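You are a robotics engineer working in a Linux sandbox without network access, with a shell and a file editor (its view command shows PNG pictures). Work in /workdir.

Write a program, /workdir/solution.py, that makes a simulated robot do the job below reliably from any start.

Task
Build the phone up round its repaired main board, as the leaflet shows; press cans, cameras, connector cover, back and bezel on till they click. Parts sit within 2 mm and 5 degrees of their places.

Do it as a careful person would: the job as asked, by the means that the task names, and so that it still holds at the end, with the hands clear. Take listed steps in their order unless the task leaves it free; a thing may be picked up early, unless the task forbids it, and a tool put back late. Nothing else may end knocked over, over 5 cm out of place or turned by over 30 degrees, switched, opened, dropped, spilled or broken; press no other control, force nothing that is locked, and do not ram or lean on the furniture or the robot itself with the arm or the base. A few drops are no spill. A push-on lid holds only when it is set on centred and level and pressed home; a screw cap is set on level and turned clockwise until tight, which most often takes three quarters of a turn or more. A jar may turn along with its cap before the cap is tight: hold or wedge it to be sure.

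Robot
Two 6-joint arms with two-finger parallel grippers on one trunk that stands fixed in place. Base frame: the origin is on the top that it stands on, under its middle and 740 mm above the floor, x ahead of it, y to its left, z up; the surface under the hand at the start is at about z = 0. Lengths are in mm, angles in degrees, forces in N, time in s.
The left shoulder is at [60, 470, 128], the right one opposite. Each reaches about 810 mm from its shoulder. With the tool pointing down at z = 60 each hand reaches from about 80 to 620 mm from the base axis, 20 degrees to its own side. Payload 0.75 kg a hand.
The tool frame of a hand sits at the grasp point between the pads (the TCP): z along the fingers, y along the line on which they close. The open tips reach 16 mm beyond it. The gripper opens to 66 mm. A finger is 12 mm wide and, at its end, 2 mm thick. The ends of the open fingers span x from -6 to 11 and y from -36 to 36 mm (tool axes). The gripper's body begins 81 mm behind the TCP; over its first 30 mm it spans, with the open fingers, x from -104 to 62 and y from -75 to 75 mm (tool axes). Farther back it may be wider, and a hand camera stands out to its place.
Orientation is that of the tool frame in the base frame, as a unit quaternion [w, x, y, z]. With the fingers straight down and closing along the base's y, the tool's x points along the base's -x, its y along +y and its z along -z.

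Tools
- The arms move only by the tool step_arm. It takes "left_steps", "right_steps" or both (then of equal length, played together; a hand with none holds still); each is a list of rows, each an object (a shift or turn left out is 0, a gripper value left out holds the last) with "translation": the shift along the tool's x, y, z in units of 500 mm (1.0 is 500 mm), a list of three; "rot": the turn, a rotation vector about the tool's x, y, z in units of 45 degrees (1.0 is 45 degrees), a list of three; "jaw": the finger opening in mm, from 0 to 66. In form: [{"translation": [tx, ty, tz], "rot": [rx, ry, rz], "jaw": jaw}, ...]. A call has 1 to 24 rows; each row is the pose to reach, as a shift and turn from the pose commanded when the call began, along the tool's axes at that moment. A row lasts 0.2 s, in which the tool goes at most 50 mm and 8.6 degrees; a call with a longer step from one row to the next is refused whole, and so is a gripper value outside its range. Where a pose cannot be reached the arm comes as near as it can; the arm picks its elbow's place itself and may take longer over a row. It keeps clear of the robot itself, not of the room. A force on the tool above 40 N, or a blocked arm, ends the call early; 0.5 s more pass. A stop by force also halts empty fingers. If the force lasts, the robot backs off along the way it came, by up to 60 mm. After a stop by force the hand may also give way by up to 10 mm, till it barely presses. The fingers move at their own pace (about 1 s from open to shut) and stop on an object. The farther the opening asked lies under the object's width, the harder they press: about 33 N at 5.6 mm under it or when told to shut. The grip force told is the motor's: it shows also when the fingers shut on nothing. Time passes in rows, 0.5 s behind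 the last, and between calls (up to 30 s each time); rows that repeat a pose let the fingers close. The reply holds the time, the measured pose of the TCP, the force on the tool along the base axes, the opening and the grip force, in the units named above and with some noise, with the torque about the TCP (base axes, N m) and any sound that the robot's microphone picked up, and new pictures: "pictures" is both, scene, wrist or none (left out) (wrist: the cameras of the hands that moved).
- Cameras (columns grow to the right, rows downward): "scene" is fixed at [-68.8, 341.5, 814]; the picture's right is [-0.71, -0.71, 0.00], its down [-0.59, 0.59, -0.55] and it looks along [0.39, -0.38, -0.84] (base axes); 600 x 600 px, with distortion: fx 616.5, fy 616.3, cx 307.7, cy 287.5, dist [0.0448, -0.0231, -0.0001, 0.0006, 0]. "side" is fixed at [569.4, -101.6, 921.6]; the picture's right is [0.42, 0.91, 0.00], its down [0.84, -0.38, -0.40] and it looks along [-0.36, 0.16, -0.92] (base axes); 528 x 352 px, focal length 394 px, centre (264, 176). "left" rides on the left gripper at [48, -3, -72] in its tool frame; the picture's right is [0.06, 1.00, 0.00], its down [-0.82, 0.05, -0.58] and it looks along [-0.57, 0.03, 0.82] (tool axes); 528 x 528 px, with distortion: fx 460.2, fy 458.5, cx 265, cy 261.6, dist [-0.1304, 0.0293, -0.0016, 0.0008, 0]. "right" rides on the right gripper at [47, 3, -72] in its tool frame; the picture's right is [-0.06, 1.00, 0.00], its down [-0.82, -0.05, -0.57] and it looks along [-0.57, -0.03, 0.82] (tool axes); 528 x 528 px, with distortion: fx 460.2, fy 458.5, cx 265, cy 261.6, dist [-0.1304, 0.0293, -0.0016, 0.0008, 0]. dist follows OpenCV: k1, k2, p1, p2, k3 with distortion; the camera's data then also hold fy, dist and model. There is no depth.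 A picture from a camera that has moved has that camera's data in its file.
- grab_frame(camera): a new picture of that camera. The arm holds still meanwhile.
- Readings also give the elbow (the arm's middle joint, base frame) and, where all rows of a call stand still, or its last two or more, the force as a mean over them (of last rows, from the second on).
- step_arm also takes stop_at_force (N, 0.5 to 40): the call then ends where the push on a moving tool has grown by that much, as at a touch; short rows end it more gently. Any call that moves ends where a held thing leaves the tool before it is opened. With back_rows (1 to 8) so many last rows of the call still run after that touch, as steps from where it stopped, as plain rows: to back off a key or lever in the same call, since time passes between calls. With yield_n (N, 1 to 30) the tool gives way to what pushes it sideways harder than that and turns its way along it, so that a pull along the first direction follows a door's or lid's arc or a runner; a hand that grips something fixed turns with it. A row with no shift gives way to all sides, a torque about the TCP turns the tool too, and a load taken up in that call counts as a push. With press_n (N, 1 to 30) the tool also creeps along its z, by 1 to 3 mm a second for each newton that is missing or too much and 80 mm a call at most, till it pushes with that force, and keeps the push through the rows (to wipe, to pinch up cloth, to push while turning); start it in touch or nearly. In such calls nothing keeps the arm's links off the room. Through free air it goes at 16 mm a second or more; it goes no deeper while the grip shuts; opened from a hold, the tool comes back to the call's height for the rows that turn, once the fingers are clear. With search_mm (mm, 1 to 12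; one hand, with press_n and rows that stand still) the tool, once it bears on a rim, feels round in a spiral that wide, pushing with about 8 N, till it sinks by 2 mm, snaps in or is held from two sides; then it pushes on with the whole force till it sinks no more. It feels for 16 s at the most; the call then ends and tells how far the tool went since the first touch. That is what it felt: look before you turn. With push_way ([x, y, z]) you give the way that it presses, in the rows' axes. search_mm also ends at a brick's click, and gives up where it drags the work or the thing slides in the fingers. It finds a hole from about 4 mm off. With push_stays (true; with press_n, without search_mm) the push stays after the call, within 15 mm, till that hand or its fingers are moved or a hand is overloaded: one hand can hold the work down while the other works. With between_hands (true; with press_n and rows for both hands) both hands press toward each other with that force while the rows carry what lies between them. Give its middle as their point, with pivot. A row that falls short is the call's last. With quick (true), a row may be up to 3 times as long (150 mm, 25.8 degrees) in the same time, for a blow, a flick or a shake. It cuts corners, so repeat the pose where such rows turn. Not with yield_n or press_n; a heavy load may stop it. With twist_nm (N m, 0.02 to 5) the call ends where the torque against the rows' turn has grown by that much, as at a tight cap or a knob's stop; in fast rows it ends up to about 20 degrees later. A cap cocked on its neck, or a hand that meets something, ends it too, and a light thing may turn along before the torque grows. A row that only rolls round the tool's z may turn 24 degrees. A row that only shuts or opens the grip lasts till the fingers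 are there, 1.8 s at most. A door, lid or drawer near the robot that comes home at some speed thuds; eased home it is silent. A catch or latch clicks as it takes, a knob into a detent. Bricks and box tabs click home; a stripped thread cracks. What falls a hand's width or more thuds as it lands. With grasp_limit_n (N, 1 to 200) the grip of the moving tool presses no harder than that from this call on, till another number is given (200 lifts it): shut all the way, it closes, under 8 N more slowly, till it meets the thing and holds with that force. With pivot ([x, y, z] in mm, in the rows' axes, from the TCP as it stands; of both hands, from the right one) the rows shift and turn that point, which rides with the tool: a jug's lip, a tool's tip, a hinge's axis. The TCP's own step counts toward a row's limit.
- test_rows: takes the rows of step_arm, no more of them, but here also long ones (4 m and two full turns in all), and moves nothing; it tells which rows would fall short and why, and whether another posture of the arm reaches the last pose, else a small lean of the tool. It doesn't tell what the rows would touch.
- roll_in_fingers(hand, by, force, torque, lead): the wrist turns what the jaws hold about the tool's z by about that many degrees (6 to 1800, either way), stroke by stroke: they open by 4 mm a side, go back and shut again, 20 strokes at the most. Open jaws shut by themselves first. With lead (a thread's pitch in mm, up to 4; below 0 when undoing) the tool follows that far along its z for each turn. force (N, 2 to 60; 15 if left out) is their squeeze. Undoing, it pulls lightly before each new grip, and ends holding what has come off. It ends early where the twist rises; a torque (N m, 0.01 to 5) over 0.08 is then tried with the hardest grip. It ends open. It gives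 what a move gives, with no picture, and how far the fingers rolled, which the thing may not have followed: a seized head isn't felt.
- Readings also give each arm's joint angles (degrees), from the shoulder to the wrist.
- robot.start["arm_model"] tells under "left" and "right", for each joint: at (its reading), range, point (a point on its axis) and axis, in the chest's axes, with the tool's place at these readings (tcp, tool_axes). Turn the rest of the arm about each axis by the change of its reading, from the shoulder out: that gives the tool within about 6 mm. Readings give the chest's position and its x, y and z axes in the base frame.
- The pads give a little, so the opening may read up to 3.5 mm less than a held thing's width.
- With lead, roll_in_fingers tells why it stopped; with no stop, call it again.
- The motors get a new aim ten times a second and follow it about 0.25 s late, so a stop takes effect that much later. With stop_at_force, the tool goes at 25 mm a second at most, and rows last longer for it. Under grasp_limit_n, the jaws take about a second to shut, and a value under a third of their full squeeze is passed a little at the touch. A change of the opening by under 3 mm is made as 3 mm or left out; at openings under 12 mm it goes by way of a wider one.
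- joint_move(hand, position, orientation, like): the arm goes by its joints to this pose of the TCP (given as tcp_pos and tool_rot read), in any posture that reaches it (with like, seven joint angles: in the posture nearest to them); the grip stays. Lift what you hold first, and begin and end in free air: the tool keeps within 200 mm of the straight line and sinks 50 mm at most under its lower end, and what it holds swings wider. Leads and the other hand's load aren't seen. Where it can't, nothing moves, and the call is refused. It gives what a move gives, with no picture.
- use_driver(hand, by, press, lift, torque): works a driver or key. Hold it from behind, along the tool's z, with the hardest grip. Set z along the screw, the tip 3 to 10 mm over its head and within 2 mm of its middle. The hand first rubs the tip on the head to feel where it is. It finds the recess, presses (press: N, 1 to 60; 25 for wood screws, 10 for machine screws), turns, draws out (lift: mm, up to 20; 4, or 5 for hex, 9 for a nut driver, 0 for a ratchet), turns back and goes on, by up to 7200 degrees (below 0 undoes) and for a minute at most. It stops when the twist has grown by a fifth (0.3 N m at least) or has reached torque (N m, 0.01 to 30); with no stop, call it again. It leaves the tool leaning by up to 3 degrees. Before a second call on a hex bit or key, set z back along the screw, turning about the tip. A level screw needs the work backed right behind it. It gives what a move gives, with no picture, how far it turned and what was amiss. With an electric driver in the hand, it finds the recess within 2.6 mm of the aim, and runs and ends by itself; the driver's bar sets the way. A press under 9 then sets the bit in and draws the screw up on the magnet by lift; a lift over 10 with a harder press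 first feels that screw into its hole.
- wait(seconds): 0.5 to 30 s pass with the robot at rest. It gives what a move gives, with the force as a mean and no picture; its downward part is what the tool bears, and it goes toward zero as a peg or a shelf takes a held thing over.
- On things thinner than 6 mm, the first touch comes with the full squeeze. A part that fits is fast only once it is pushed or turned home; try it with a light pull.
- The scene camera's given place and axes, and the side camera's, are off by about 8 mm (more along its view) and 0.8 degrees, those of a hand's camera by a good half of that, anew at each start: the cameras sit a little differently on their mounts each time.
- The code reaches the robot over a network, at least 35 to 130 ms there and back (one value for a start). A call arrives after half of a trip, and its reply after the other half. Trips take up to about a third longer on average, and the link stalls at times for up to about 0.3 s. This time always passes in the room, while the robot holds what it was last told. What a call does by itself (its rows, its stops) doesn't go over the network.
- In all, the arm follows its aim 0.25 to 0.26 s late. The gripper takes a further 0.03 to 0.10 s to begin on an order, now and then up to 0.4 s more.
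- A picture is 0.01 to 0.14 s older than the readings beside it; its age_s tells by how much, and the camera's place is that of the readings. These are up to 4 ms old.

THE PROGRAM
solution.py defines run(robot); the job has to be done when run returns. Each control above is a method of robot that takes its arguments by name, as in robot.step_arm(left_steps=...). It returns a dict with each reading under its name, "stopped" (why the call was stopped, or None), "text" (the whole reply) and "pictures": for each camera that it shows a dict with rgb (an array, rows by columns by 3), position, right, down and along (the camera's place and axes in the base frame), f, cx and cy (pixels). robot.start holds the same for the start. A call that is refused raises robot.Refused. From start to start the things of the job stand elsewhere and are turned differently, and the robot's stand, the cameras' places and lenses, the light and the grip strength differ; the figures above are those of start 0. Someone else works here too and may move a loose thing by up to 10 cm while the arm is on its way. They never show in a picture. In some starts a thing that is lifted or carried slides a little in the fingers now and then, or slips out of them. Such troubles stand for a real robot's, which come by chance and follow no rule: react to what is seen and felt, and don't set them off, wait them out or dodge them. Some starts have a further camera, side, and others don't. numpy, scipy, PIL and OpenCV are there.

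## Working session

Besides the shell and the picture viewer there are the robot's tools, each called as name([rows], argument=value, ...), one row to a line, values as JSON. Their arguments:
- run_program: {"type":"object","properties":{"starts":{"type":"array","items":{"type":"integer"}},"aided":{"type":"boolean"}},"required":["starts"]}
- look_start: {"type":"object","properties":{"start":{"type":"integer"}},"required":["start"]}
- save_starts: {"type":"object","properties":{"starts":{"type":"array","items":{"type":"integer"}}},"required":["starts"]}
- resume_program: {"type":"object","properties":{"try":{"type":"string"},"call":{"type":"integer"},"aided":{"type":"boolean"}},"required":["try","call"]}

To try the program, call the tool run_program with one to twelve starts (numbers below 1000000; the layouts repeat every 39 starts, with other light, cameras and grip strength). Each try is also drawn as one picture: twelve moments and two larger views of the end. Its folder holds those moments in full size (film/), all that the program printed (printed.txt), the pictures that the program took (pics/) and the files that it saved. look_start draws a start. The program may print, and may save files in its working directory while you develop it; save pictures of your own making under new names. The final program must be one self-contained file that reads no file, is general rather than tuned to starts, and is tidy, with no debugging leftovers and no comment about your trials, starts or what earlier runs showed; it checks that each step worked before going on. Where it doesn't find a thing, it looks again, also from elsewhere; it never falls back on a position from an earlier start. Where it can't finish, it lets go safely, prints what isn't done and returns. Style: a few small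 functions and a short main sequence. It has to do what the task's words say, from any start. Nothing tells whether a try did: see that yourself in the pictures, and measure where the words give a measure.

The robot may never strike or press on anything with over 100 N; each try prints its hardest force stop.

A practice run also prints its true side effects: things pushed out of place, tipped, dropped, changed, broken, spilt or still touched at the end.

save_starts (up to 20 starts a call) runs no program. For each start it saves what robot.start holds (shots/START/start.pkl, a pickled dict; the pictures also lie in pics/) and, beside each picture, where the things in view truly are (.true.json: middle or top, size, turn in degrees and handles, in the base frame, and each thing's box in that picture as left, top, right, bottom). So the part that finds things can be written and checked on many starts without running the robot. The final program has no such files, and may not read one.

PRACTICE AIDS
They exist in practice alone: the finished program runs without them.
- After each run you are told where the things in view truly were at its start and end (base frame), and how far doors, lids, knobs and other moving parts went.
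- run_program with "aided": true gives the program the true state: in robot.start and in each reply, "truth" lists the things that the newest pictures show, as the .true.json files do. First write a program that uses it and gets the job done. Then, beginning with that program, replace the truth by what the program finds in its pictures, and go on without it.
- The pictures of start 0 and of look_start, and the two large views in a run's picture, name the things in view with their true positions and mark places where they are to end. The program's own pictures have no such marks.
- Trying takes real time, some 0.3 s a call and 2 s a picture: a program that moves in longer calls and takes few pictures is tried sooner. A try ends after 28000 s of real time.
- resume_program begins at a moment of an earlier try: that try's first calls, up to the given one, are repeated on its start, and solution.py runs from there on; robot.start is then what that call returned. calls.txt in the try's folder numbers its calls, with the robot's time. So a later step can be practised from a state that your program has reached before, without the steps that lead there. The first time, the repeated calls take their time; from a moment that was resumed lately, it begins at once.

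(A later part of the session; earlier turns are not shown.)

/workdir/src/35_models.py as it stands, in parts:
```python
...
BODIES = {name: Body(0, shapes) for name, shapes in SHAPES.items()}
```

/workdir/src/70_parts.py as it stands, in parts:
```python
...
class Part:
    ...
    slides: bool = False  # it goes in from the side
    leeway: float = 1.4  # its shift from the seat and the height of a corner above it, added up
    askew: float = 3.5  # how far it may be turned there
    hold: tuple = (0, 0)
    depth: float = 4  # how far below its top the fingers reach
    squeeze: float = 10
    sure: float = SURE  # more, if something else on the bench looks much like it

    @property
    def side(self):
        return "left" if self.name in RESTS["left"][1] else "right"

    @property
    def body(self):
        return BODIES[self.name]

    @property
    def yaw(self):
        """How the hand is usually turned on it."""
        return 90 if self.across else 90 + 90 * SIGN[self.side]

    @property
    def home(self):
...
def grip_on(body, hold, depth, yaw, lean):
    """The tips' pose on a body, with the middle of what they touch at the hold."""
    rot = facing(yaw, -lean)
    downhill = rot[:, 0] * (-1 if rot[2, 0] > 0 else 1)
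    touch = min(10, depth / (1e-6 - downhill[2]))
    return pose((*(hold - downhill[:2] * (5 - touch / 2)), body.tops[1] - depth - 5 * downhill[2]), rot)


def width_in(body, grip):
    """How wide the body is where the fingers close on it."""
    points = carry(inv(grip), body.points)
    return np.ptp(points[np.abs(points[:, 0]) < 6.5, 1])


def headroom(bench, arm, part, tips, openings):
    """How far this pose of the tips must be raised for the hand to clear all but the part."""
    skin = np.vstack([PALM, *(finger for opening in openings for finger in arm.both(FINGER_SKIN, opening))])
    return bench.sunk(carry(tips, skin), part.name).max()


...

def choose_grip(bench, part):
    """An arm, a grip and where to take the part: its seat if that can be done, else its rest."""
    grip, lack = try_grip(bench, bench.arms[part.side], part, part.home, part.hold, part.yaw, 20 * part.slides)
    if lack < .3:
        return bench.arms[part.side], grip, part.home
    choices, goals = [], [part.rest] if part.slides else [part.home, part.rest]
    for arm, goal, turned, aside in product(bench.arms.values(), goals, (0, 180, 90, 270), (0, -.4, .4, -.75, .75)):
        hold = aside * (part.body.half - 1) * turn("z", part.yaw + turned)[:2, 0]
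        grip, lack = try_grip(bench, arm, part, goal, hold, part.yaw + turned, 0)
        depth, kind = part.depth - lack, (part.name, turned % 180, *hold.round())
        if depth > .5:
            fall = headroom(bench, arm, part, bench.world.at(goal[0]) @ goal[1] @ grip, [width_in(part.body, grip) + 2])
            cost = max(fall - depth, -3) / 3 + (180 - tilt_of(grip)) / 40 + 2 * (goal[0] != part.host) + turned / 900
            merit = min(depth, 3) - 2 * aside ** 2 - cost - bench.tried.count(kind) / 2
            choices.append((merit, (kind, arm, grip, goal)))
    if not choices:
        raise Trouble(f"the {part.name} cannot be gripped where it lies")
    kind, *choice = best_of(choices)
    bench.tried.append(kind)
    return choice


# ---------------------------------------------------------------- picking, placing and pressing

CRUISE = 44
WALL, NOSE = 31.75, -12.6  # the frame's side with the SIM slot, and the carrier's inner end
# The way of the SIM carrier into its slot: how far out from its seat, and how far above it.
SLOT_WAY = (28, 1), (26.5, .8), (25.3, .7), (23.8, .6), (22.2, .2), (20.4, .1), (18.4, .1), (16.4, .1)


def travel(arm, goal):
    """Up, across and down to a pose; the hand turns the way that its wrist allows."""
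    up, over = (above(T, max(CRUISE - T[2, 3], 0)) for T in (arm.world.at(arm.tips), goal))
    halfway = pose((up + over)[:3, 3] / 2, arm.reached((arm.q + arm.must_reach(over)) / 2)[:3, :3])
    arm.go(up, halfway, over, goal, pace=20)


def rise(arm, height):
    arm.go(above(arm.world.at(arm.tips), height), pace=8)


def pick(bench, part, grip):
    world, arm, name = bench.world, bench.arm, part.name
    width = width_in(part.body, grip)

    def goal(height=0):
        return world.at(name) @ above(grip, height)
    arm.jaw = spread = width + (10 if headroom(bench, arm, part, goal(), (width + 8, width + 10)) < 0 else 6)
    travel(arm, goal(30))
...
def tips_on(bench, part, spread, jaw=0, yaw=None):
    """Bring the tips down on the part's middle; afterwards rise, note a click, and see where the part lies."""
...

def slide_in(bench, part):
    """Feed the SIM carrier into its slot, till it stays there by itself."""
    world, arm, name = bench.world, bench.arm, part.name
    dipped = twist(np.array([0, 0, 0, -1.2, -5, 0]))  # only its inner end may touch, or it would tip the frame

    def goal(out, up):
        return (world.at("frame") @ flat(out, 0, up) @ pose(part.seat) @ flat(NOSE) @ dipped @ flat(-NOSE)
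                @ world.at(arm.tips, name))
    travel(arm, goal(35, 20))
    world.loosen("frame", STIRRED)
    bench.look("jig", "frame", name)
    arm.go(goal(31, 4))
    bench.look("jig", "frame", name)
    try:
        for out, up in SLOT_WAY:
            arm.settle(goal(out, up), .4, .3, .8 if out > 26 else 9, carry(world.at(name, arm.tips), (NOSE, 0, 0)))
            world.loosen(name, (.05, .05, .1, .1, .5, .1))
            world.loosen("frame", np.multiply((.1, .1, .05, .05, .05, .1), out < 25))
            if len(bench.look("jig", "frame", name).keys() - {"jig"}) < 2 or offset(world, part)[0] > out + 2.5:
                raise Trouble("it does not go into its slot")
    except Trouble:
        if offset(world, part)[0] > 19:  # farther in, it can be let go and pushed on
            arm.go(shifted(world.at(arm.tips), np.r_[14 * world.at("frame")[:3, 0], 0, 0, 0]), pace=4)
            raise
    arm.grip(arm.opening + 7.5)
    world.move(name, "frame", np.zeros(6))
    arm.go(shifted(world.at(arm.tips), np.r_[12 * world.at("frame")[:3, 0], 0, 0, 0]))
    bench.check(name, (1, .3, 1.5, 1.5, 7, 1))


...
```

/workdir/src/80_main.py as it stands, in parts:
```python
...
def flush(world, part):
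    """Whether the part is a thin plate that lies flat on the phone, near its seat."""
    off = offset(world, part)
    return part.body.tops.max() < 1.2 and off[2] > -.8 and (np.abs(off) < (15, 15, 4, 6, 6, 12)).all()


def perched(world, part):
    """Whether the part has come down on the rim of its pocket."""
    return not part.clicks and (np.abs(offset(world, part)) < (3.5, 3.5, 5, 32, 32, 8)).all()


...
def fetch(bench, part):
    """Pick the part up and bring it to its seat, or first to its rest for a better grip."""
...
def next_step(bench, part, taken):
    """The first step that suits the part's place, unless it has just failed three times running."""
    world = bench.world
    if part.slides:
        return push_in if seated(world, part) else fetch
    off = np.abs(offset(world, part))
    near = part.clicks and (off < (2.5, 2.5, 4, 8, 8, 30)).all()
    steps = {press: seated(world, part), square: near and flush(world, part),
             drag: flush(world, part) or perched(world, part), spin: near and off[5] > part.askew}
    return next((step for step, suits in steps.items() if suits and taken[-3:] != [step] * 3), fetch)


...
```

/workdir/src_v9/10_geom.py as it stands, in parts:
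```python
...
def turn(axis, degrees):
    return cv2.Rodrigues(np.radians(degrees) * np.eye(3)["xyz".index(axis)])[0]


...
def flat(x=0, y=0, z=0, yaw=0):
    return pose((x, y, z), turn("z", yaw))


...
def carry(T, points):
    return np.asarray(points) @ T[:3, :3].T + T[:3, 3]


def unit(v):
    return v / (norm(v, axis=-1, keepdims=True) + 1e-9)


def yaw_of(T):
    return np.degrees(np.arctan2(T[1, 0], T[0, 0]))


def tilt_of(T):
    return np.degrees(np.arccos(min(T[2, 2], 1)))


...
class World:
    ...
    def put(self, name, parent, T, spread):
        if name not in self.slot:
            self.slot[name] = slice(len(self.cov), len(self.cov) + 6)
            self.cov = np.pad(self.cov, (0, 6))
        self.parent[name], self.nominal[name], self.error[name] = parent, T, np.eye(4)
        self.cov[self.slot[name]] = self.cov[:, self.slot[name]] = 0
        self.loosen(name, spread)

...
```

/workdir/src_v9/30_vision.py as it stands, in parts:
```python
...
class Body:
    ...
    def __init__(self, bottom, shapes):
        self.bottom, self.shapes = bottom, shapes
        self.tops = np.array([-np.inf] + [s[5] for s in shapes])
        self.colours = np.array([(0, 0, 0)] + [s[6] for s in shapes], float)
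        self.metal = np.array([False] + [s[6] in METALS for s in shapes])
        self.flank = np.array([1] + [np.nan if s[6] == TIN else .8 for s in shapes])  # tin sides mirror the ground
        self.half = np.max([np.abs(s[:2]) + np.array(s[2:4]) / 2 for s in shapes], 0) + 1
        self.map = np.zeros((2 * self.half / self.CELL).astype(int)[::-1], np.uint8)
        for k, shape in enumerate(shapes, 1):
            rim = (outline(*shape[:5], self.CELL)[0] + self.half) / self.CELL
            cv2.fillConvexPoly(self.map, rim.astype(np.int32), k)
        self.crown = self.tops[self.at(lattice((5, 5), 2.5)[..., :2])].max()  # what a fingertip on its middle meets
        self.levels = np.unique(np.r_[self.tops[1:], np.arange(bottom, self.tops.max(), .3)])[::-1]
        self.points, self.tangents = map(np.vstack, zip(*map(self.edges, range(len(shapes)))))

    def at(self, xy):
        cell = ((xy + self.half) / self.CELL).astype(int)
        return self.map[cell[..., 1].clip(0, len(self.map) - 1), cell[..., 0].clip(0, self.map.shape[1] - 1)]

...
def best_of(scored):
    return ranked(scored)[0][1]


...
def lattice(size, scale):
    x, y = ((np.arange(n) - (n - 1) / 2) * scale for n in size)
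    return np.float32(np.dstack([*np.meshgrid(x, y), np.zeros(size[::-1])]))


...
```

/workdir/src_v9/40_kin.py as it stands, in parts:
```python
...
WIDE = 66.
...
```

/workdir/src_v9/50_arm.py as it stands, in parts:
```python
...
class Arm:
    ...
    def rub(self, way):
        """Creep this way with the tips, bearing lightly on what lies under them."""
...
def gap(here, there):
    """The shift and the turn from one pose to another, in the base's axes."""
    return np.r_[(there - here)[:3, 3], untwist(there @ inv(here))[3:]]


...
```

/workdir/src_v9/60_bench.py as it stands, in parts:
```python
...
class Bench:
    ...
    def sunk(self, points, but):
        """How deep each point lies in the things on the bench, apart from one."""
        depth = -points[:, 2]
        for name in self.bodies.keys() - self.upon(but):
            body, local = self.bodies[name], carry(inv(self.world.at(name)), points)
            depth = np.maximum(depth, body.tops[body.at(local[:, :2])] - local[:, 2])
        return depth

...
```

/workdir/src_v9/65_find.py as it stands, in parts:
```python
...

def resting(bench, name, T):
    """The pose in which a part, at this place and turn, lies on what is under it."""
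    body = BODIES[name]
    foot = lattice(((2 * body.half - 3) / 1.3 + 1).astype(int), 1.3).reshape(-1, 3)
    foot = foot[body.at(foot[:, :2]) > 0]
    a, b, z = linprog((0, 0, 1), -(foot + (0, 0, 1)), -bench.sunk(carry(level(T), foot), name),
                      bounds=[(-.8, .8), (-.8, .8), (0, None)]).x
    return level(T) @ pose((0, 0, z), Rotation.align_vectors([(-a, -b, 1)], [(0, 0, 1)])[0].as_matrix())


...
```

View /workdir/runs/060_start129/film.png

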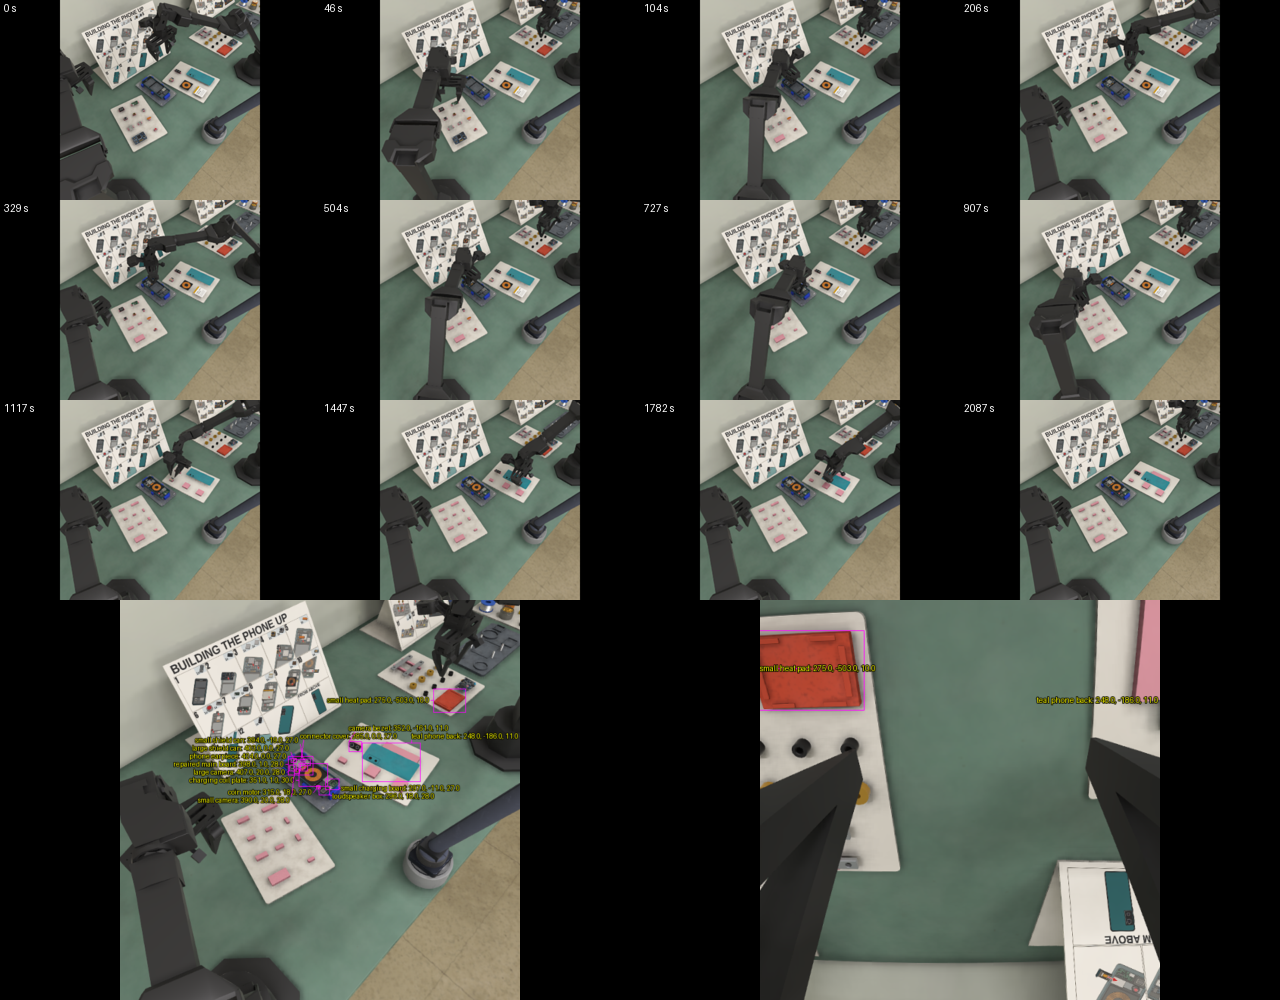

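```bash
cd /workdir/runs; grep -l "left the tool" */full.txt | wc -l; ls */full.txt | wc -l; for f in $(grep -l "^\(back\|coil plate\): .*left the tool" */full.txt); do echo "$f: $(grep -c '^\(back\|coil plate\): .*left the tool' $f) $(grep -m1 '^\(back\|coil plate\): .*left the tool' $f | cut -c1-28) | $(grep -m1 '^confirm \(back\|coil plate\) True' $f | cut -c1-80) | $(grep 'built up\|Not done' $f | cut -c1-40)"; done; echo; grep -h "left the tool" 0[3-6]*/full.txt | grep -v '!!' | cut -d: -f1 | sort | uniq -c | tr '\n' ';'; echo; for r in 038 039 048 052 054 056 059 060; do echo -n "$r: "; grep -l "left the tool" ${r}*/full.txt | sed 's/.*start//; s/.full.txt//' | tr '\n' ' '; echo; done
```

```text
59
279
033_start0/full.txt: 1 coil plate: stopped in row 7 | confirm coil plate True [ 304. -164.   13.] -> [ 303.7 -163.5   12.9] tilt 0 t=9 | The phone is built up.
038_start12/full.txt: 1 back: stopped in row 10 (rig | confirm back True [ 278. -167.   13.] -> [ 278.  -166.7   13.5] tilt 9 t=1234 | The phone is built up.
038_start14/full.txt: 1 coil plate: stopped in row 1 | confirm coil plate True [349. -50.  30.] -> [348.8 -50.2  30.5] tilt 2 t=1048 | The phone is built up.
039_start54/full.txt: 1 coil plate: stopped in row 1 | confirm coil plate True [310. -99.  17.] -> [309.9 -98.5  17.5] tilt 41 t=997 | The phone is built up.
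041_start24/full.txt: 3 coil plate: stopped in row 5 | confirm coil plate True [ 275. -205.   13.] -> [ 275.3 -205.4   12.9] tilt 0 t=2 | Not done, as the back would not go in: b
041_start27/full.txt: 2 coil plate: stopped in row 5 | confirm coil plate True [306. -55.  31.] -> [306.1 -54.7  31.3] tilt 1 t=245 | Not done, as the back would not go in: b
041_start28/full.txt: 1 coil plate: stopped in row 9 | confirm coil plate True [ 296. -151.    3.] -> [ 295.6 -151.6    2.9] tilt 6 t=2 | The phone is built up.
044_start2/full.txt: 2 back: stopped in row 5 (righ | confirm back True [309. -54.  32.] -> [309.4 -53.9  31.5] tilt 0 t=526 | Not done, as the back would not go in: b
044_start21/full.txt: 2 back: stopped in row 6 (left | confirm back True [354.   2.  32.] -> [354.4   2.3  31.6] tilt 0 t=504 | The phone is built up.
044_start3/full.txt: 2 back: stopped in row 6 (righ | confirm back True [308. -54.  32.] -> [307.6 -53.8  32.2] tilt 1 t=731 | Not done, as the back would not go in: b
044_start6/full.txt: 1 back: stopped in row 6 (righ | confirm back True [308. -55.  33.] -> [308.1 -54.9  31.7] tilt 0 t=490 | The phone is built up.
044_start7/full.txt: 2 back: stopped in row 6 (righ | confirm back True [359. -50.  32.] -> [358.3 -49.7  31.6] tilt 0 t=458 | The phone is built up.
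045_start2/full.txt: 1 back: stopped in row 5 (righ | confirm back True [ 294. -168.    4.] -> [ 293.9 -168.2    3.8] tilt 6 t=271 | The phone is built up.
045_start24/full.txt: 2 back: stopped in row 5 (righ | confirm coil plate True [296. -67.  32.] -> [295.7 -66.9  31.7] tilt 2 t=167 | Not done, as the back would not go in: b
045_start33/full.txt: 2 back: stopped in row 6 (left | confirm back True [361.  -1.  32.] -> [359.8  -1.4  32.4] tilt 0 t=398 | Not done, as the back would not go in: b
046_start20/full.txt: 1 back: stopped in row 5 (righ | confirm back True [355.   1.  32.] -> [354.8   1.3  31.5] tilt 0 t=232 | The phone is built up.
046_start23/full.txt: 2 back: stopped in row 2 (righ | confirm back True [361. -51.  32.] -> [361.1 -51.4  31.3] tilt 1 t=200 | The phone is built up.
046_start30/full.txt: 1 back: stopped in row 4 (righ | confirm back True [310. -50.  32.] -> [310.3 -49.8  31.5] tilt 0 t=154 | The phone is built up.
046_start33/full.txt: 1 back: stopped in row 4 (righ | confirm back True [361.  -2.  32.] -> [360.9  -2.1  33. ] tilt 0 t=298 | Not done, as the back would not go in: b
046_start36/full.txt: 1 back: stopped in row 7 (righ | confirm back True [362. -51.  32.] -> [362.5 -51.3  31.7] tilt 1 t=216 | The phone is built up.
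046_start7/full.txt: 1 back: stopped in row 2 (righ | confirm back True [358. -49.  32.] -> [357.5 -49.2  31.8] tilt 1 t=270 | The phone is built up.
048_start59/full.txt: 1 back: stopped in row 9 (righ | confirm back True [ 333. -229.   14.] -> [ 333.  -229.    13.5] tilt 9 t=1149 | The phone is built up.
056_start95/full.txt: 2 coil plate: stopped in row 1 | confirm coil plate True [ 316. -140.    4.] -> [ 316.1 -140.3    3.7] tilt 8 t=1 | The phone is built up.
060_start129/full.txt: 11 back: stopped in row 6 (righ | confirm back True [ 252. -205.   12.] -> [ 252.2 -205.5   12.8] tilt 14 t=1334 | Not done, as the back would not go in: b

      1 <run_path>.Trouble;      1 LOST 10 0.3 stopped in row 5 (right hand);      1 LOST 10 0.3 stopped in row 6 (right hand);      1 LOST 10 1.2 stopped in row 5 (right hand);      2 LOST 4 0.3 stopped in row 5 (right hand);      1 LOST back t=463 stopped in row 8 (right hand);      1 LOST back t=621 stopped in row 6 (right hand);      1 LOST coil plate t=248 stopped in row 11 (right hand);      1 LOST coil plate t=73 stopped in row 7 (right hand);      1 LOST coil plate t=74 stopped in row 8 (right hand);      4 SIM carrier;     35 back;      4 battery;      1 bezel;     10 coil plate;      1 coin motor;      2 earpiece;      1 large can;      3 small can;      1 stopped in row 15 (right hand);      1 stopped in row 18 (right hand);
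038: 12 14 31 
039: 54 
048: 59 
052: 108 
054: 92 
056: 95 
059: 112 
060: 129 
```

```bash
cd /workdir && cp -r src src_v10 && python3 - <<'E'
p='src/65_find.py'; s=open(p).read()
s=s.replace('''def resting(bench, name, T):
    """The pose in which a part, at this place and turn, lies on what is under it."""
    body = BODIES[name]
    foot = lattice(((2 * body.half - 3) / 1.3 + 1).astype(int), 1.3).reshape(-1, 3)
    foot = foot[body.at(foot[:, :2]) > 0]
''','''def resting(bench, name, T):
    """The pose in which a part, at this place and turn, lies on what is under it."""
    foot = BODIES[name].foot
''')
open(p,'w').write(s)
p='src/30_vision.py'; s=open(p).read()
s=s.replace('''        self.levels = np.unique''','''        foot = lattice(((2 * self.half - 3) / 1.3 + 1).astype(int), 1.3).reshape(-1, 3)
        self.foot = foot[self.at(foot[:, :2]) > 0]  # points all over its underside
        self.levels = np.unique''')
open(p,'w').write(s)
p='src/70_parts.py'; s=open(p).read()
s=s.replace('''    @property
    def yaw(self):
''','''    @property
    def thin(self):
        return self.body.tops.max() < 1.2

    @property
    def yaw(self):
''')
s=s.replace('''def choose_grip(bench, part):''','''def holds(part, turns):
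    """Ways to take a part: the hand's turn from the usual one, how far off the middle, and the point held."""
    return [(turned, aside, aside * (part.body.half - 1) * turn("z", part.yaw + turned)[:2, 0])
            for turned, aside in product(turns, (0, -.4, .4, -.75, .75))]


def choose_grip(bench, part):''')
s=s.replace('''    for arm, goal, turned, aside in product(bench.arms.values(), goals, (0, 180, 90, 270), (0, -.4, .4, -.75, .75)):
        hold = aside * (part.body.half - 1) * turn("z", part.yaw + turned)[:2, 0]
''','''    for arm, goal, (turned, aside, hold) in product(bench.arms.values(), goals, holds(part, (0, 180, 90, 270))):
''')
s=s.replace('''    bench.tried.append(kind)
    return choice
''','''    bench.tried.append(kind)
    return choice


def purchase(bench, part, T):
    """How well the fingers could get hold of a part at this pose: mostly, how far down its sides they would reach."""
    merits = []
    for turned, aside, hold in holds(part, (0, 90)):
        grip = grip_on(part.body, hold, part.depth, part.yaw + turned, 0)
        if (width := width_in(part.body, grip)) < WIDE - 4:
            lack = headroom(bench, bench.arm, part, T @ grip, (width, min(width + 6, WIDE)))
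            merits.append(min(part.depth - lack, 4) - 2 * aside ** 2)
    return max(merits)


def way_out(bench, part):
    """The straight way along which a plate slides, with nothing to stop it, to where it is best gripped."""
    here = bench.world.at(part.name)
    ways = [(purchase(bench, part, here) + .5, None)]
    for yaw in range(0, 360, 30):
        T, step, merits = here, 4 * turn("z", yaw_of(here) + yaw)[:2, 0], []
        for count in range(30):
            if bench.sunk(carry(flat(*step) @ T, part.body.foot), part.name).max() > 1 + tilt_of(T) / 14:
                break
            T = resting(bench, part.name, flat(*step) @ T)
            merits.append(purchase(bench, part, T) + min(T[2, 3] - here[2, 3], 0) / 3 - tilt_of(T) / 10)
            if count > 1:  # it may stop a step short or go a step too far
                ways.append((min(merits[-3:]) - count / 30, count * step))
    return best_of(ways)
''')
s=s.replace('''def slide_in(bench, part):''','''def shove(bench, part):
    """Slide a plate that lies too low for the fingers a stretch toward a place where its edges stand free."""
    world, name = bench.world, part.name
    way, parent = way_out(bench, part), world.parent[name]
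    if way is None:
        return fetch(bench, part)
    with tips_on(bench, part, (3, 3, 1.5, 4, 4, 5)) as arm:
        start = world.at(arm.tips)
        arm.rub(unit(way) * min(norm(way), 30))
        T = resting(bench, name, flat(*gap(start, world.at(arm.tips))[:2]) @ world.at(name))
        world.put(name, parent, inv(world.at(parent)) @ T, np.zeros(6))


def slide_in(bench, part):''')
open(p,'w').write(s)
p='src/80_main.py'; s=open(p).read()
s=s.replace('return part.body.tops.max() < 1.2 and off[2]','return part.thin and off[2]')
s=s.replace('''drag: flush(world, part) or perched(world, part), spin: near and off[5] > part.askew}''','''drag: flush(world, part) or perched(world, part), spin: near and off[5] > part.askew,
             shove: part.thin and not flush(world, part) and purchase(bench, part, world.at(part.name)) < 1.5}''')
open(p,'w').write(s)
E
cat dev/e30.py | head -50; cat dev/e39.py | head -30
```

```text
PARTS=[p for p in PARTS if p.name in ('battery','coil plate','SIM carrier','back','bezel')]
DROPS={'battery':1,'coil plate':3,'SIM carrier':1,'back':2,'bezel':1}
KEY={'battery':'battery','coil plate':'coil','SIM carrier':'sim card','back':'phone back','bezel':'bezel','main board':'repaired','large can':'large shield','small can':'small shield','large camera':'large camera','small camera':'small camera','connector cover':'connector cover','coin motor':'coin','earpiece':'earpiece','charging board':'charging board','loudspeaker':'loudspeaker'}
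RNG=[None]
def true(b,name):
    r=b.robot.grab_frame(camera='scene')
    return [(t['centre'],t['yaw'],t['tilt']) for t in r.get('truth',[]) if KEY[name] in t['name']]
def drop(b,part):
    if DROPS.get(part.name,0)<=0: return
    DROPS[part.name]-=1; arm=b.arm; w=b.world; g=RNG[0]
    here=w.at(arm.tips); there=w.at(part.host)@pose(part.seat)@w.at(arm.tips,part.name)
    f=g.uniform(.1,.95); mid=shifted(here,gap(here,there)*f); mid[2,3]=CRUISE+g.uniform(0,6)
    tilted=mid@twist(np.r_[0,0,0,g.uniform(-12,12),g.uniform(-8,8),0])
    if arm.angles(tilted) is not None: mid=tilted
    arm.go(above(here,max(CRUISE-here[2,3],0)),mid,pace=20)
    arm.grip(arm.opening+5); arm.grip(0,6)
    print('DROP',part.name,'%.2f t=%.0f'%(f,now(b)),true(b,part.name))
    raise Trouble('dropped')
_place,_slide=place,slide_in
def place(b,part,host,seat):
    drop(b,part); _place(b,part,host,seat)
def slide_in(b,part):
    drop(b,part); _slide(b,part)
_install=install
def install(b,part):
    try: _install(b,part); print('DONE',part.name,'t=%.0f'%now(b))
    except (Hopeless,Trouble) as e:
        print('FAILED',part.name,e,true(b,part.name))
        if part.name in ('battery','back','main board'): raise
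        b.world.put(part.name,None,flat(900,900),np.zeros(6))
_inst2=install
def install(b,part):
    left=DROPS.get(part.name,0); _inst2(b,part)
_run=run
def run(robot):
    RNG[0]=np.random.default_rng(int(abs(sum(robot.start['left_tcp_pos']))*10)+int(robot.start['pictures']['scene']['rgb'].sum()))
    _run(robot)
run=quiet(run)
PARTS=[p for p in PARTS if not p.clicks and not p.slides and p.name!='coil plate']
_pl=place; _lg=let_go; MIS=set(); RNG=[None]
def let_go(b,part,host,seat): _lg(b,part,host,pose(part.seat) if host==part.host else seat)
def place(b,part,host,seat):
    if RNG[0] is None: RNG[0]=np.random.default_rng(int(b.robot.start['pictures']['scene']['rgb'].sum()))
    if part.name not in MIS and host==part.host:
        MIS.add(part.name); a=RNG[0].integers(0,8)*np.pi/4; d=RNG[0].uniform(1.2,1.6)*np.array([np.cos(a),np.sin(a)]); print('force',part.name,d,end='')
        seat=flat(*d,1)@seat
    _pl(b,part,host,seat); print(' is',offset(b.world,part).round(1))
_dr=drag
def drag(b,part):
    _dr(b,part); print('  dragged to',offset(b.world,part).round(1))
run=quiet(run)
```

```bash
cd /workdir && ls && wc -l src/*.py
```

```text
__pycache__
dev
mk.sh
pics
runs
shots
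solution.py
src
src_v1
src_v10
src_v2
src_v3
src_v4
src_v5
src_v6
src_v6pre
src_v7
src_v7pre
src_v8
src_v9
start0
   21 src/00_head.py
  116 src/10_geom.py
  266 src/30_vision.py
   76 src/35_models.py
   48 src/40_kin.py
  232 src/50_arm.py
  185 src/60_bench.py
   99 src/65_find.py
  425 src/70_parts.py
  128 src/80_main.py
 1596 total
```

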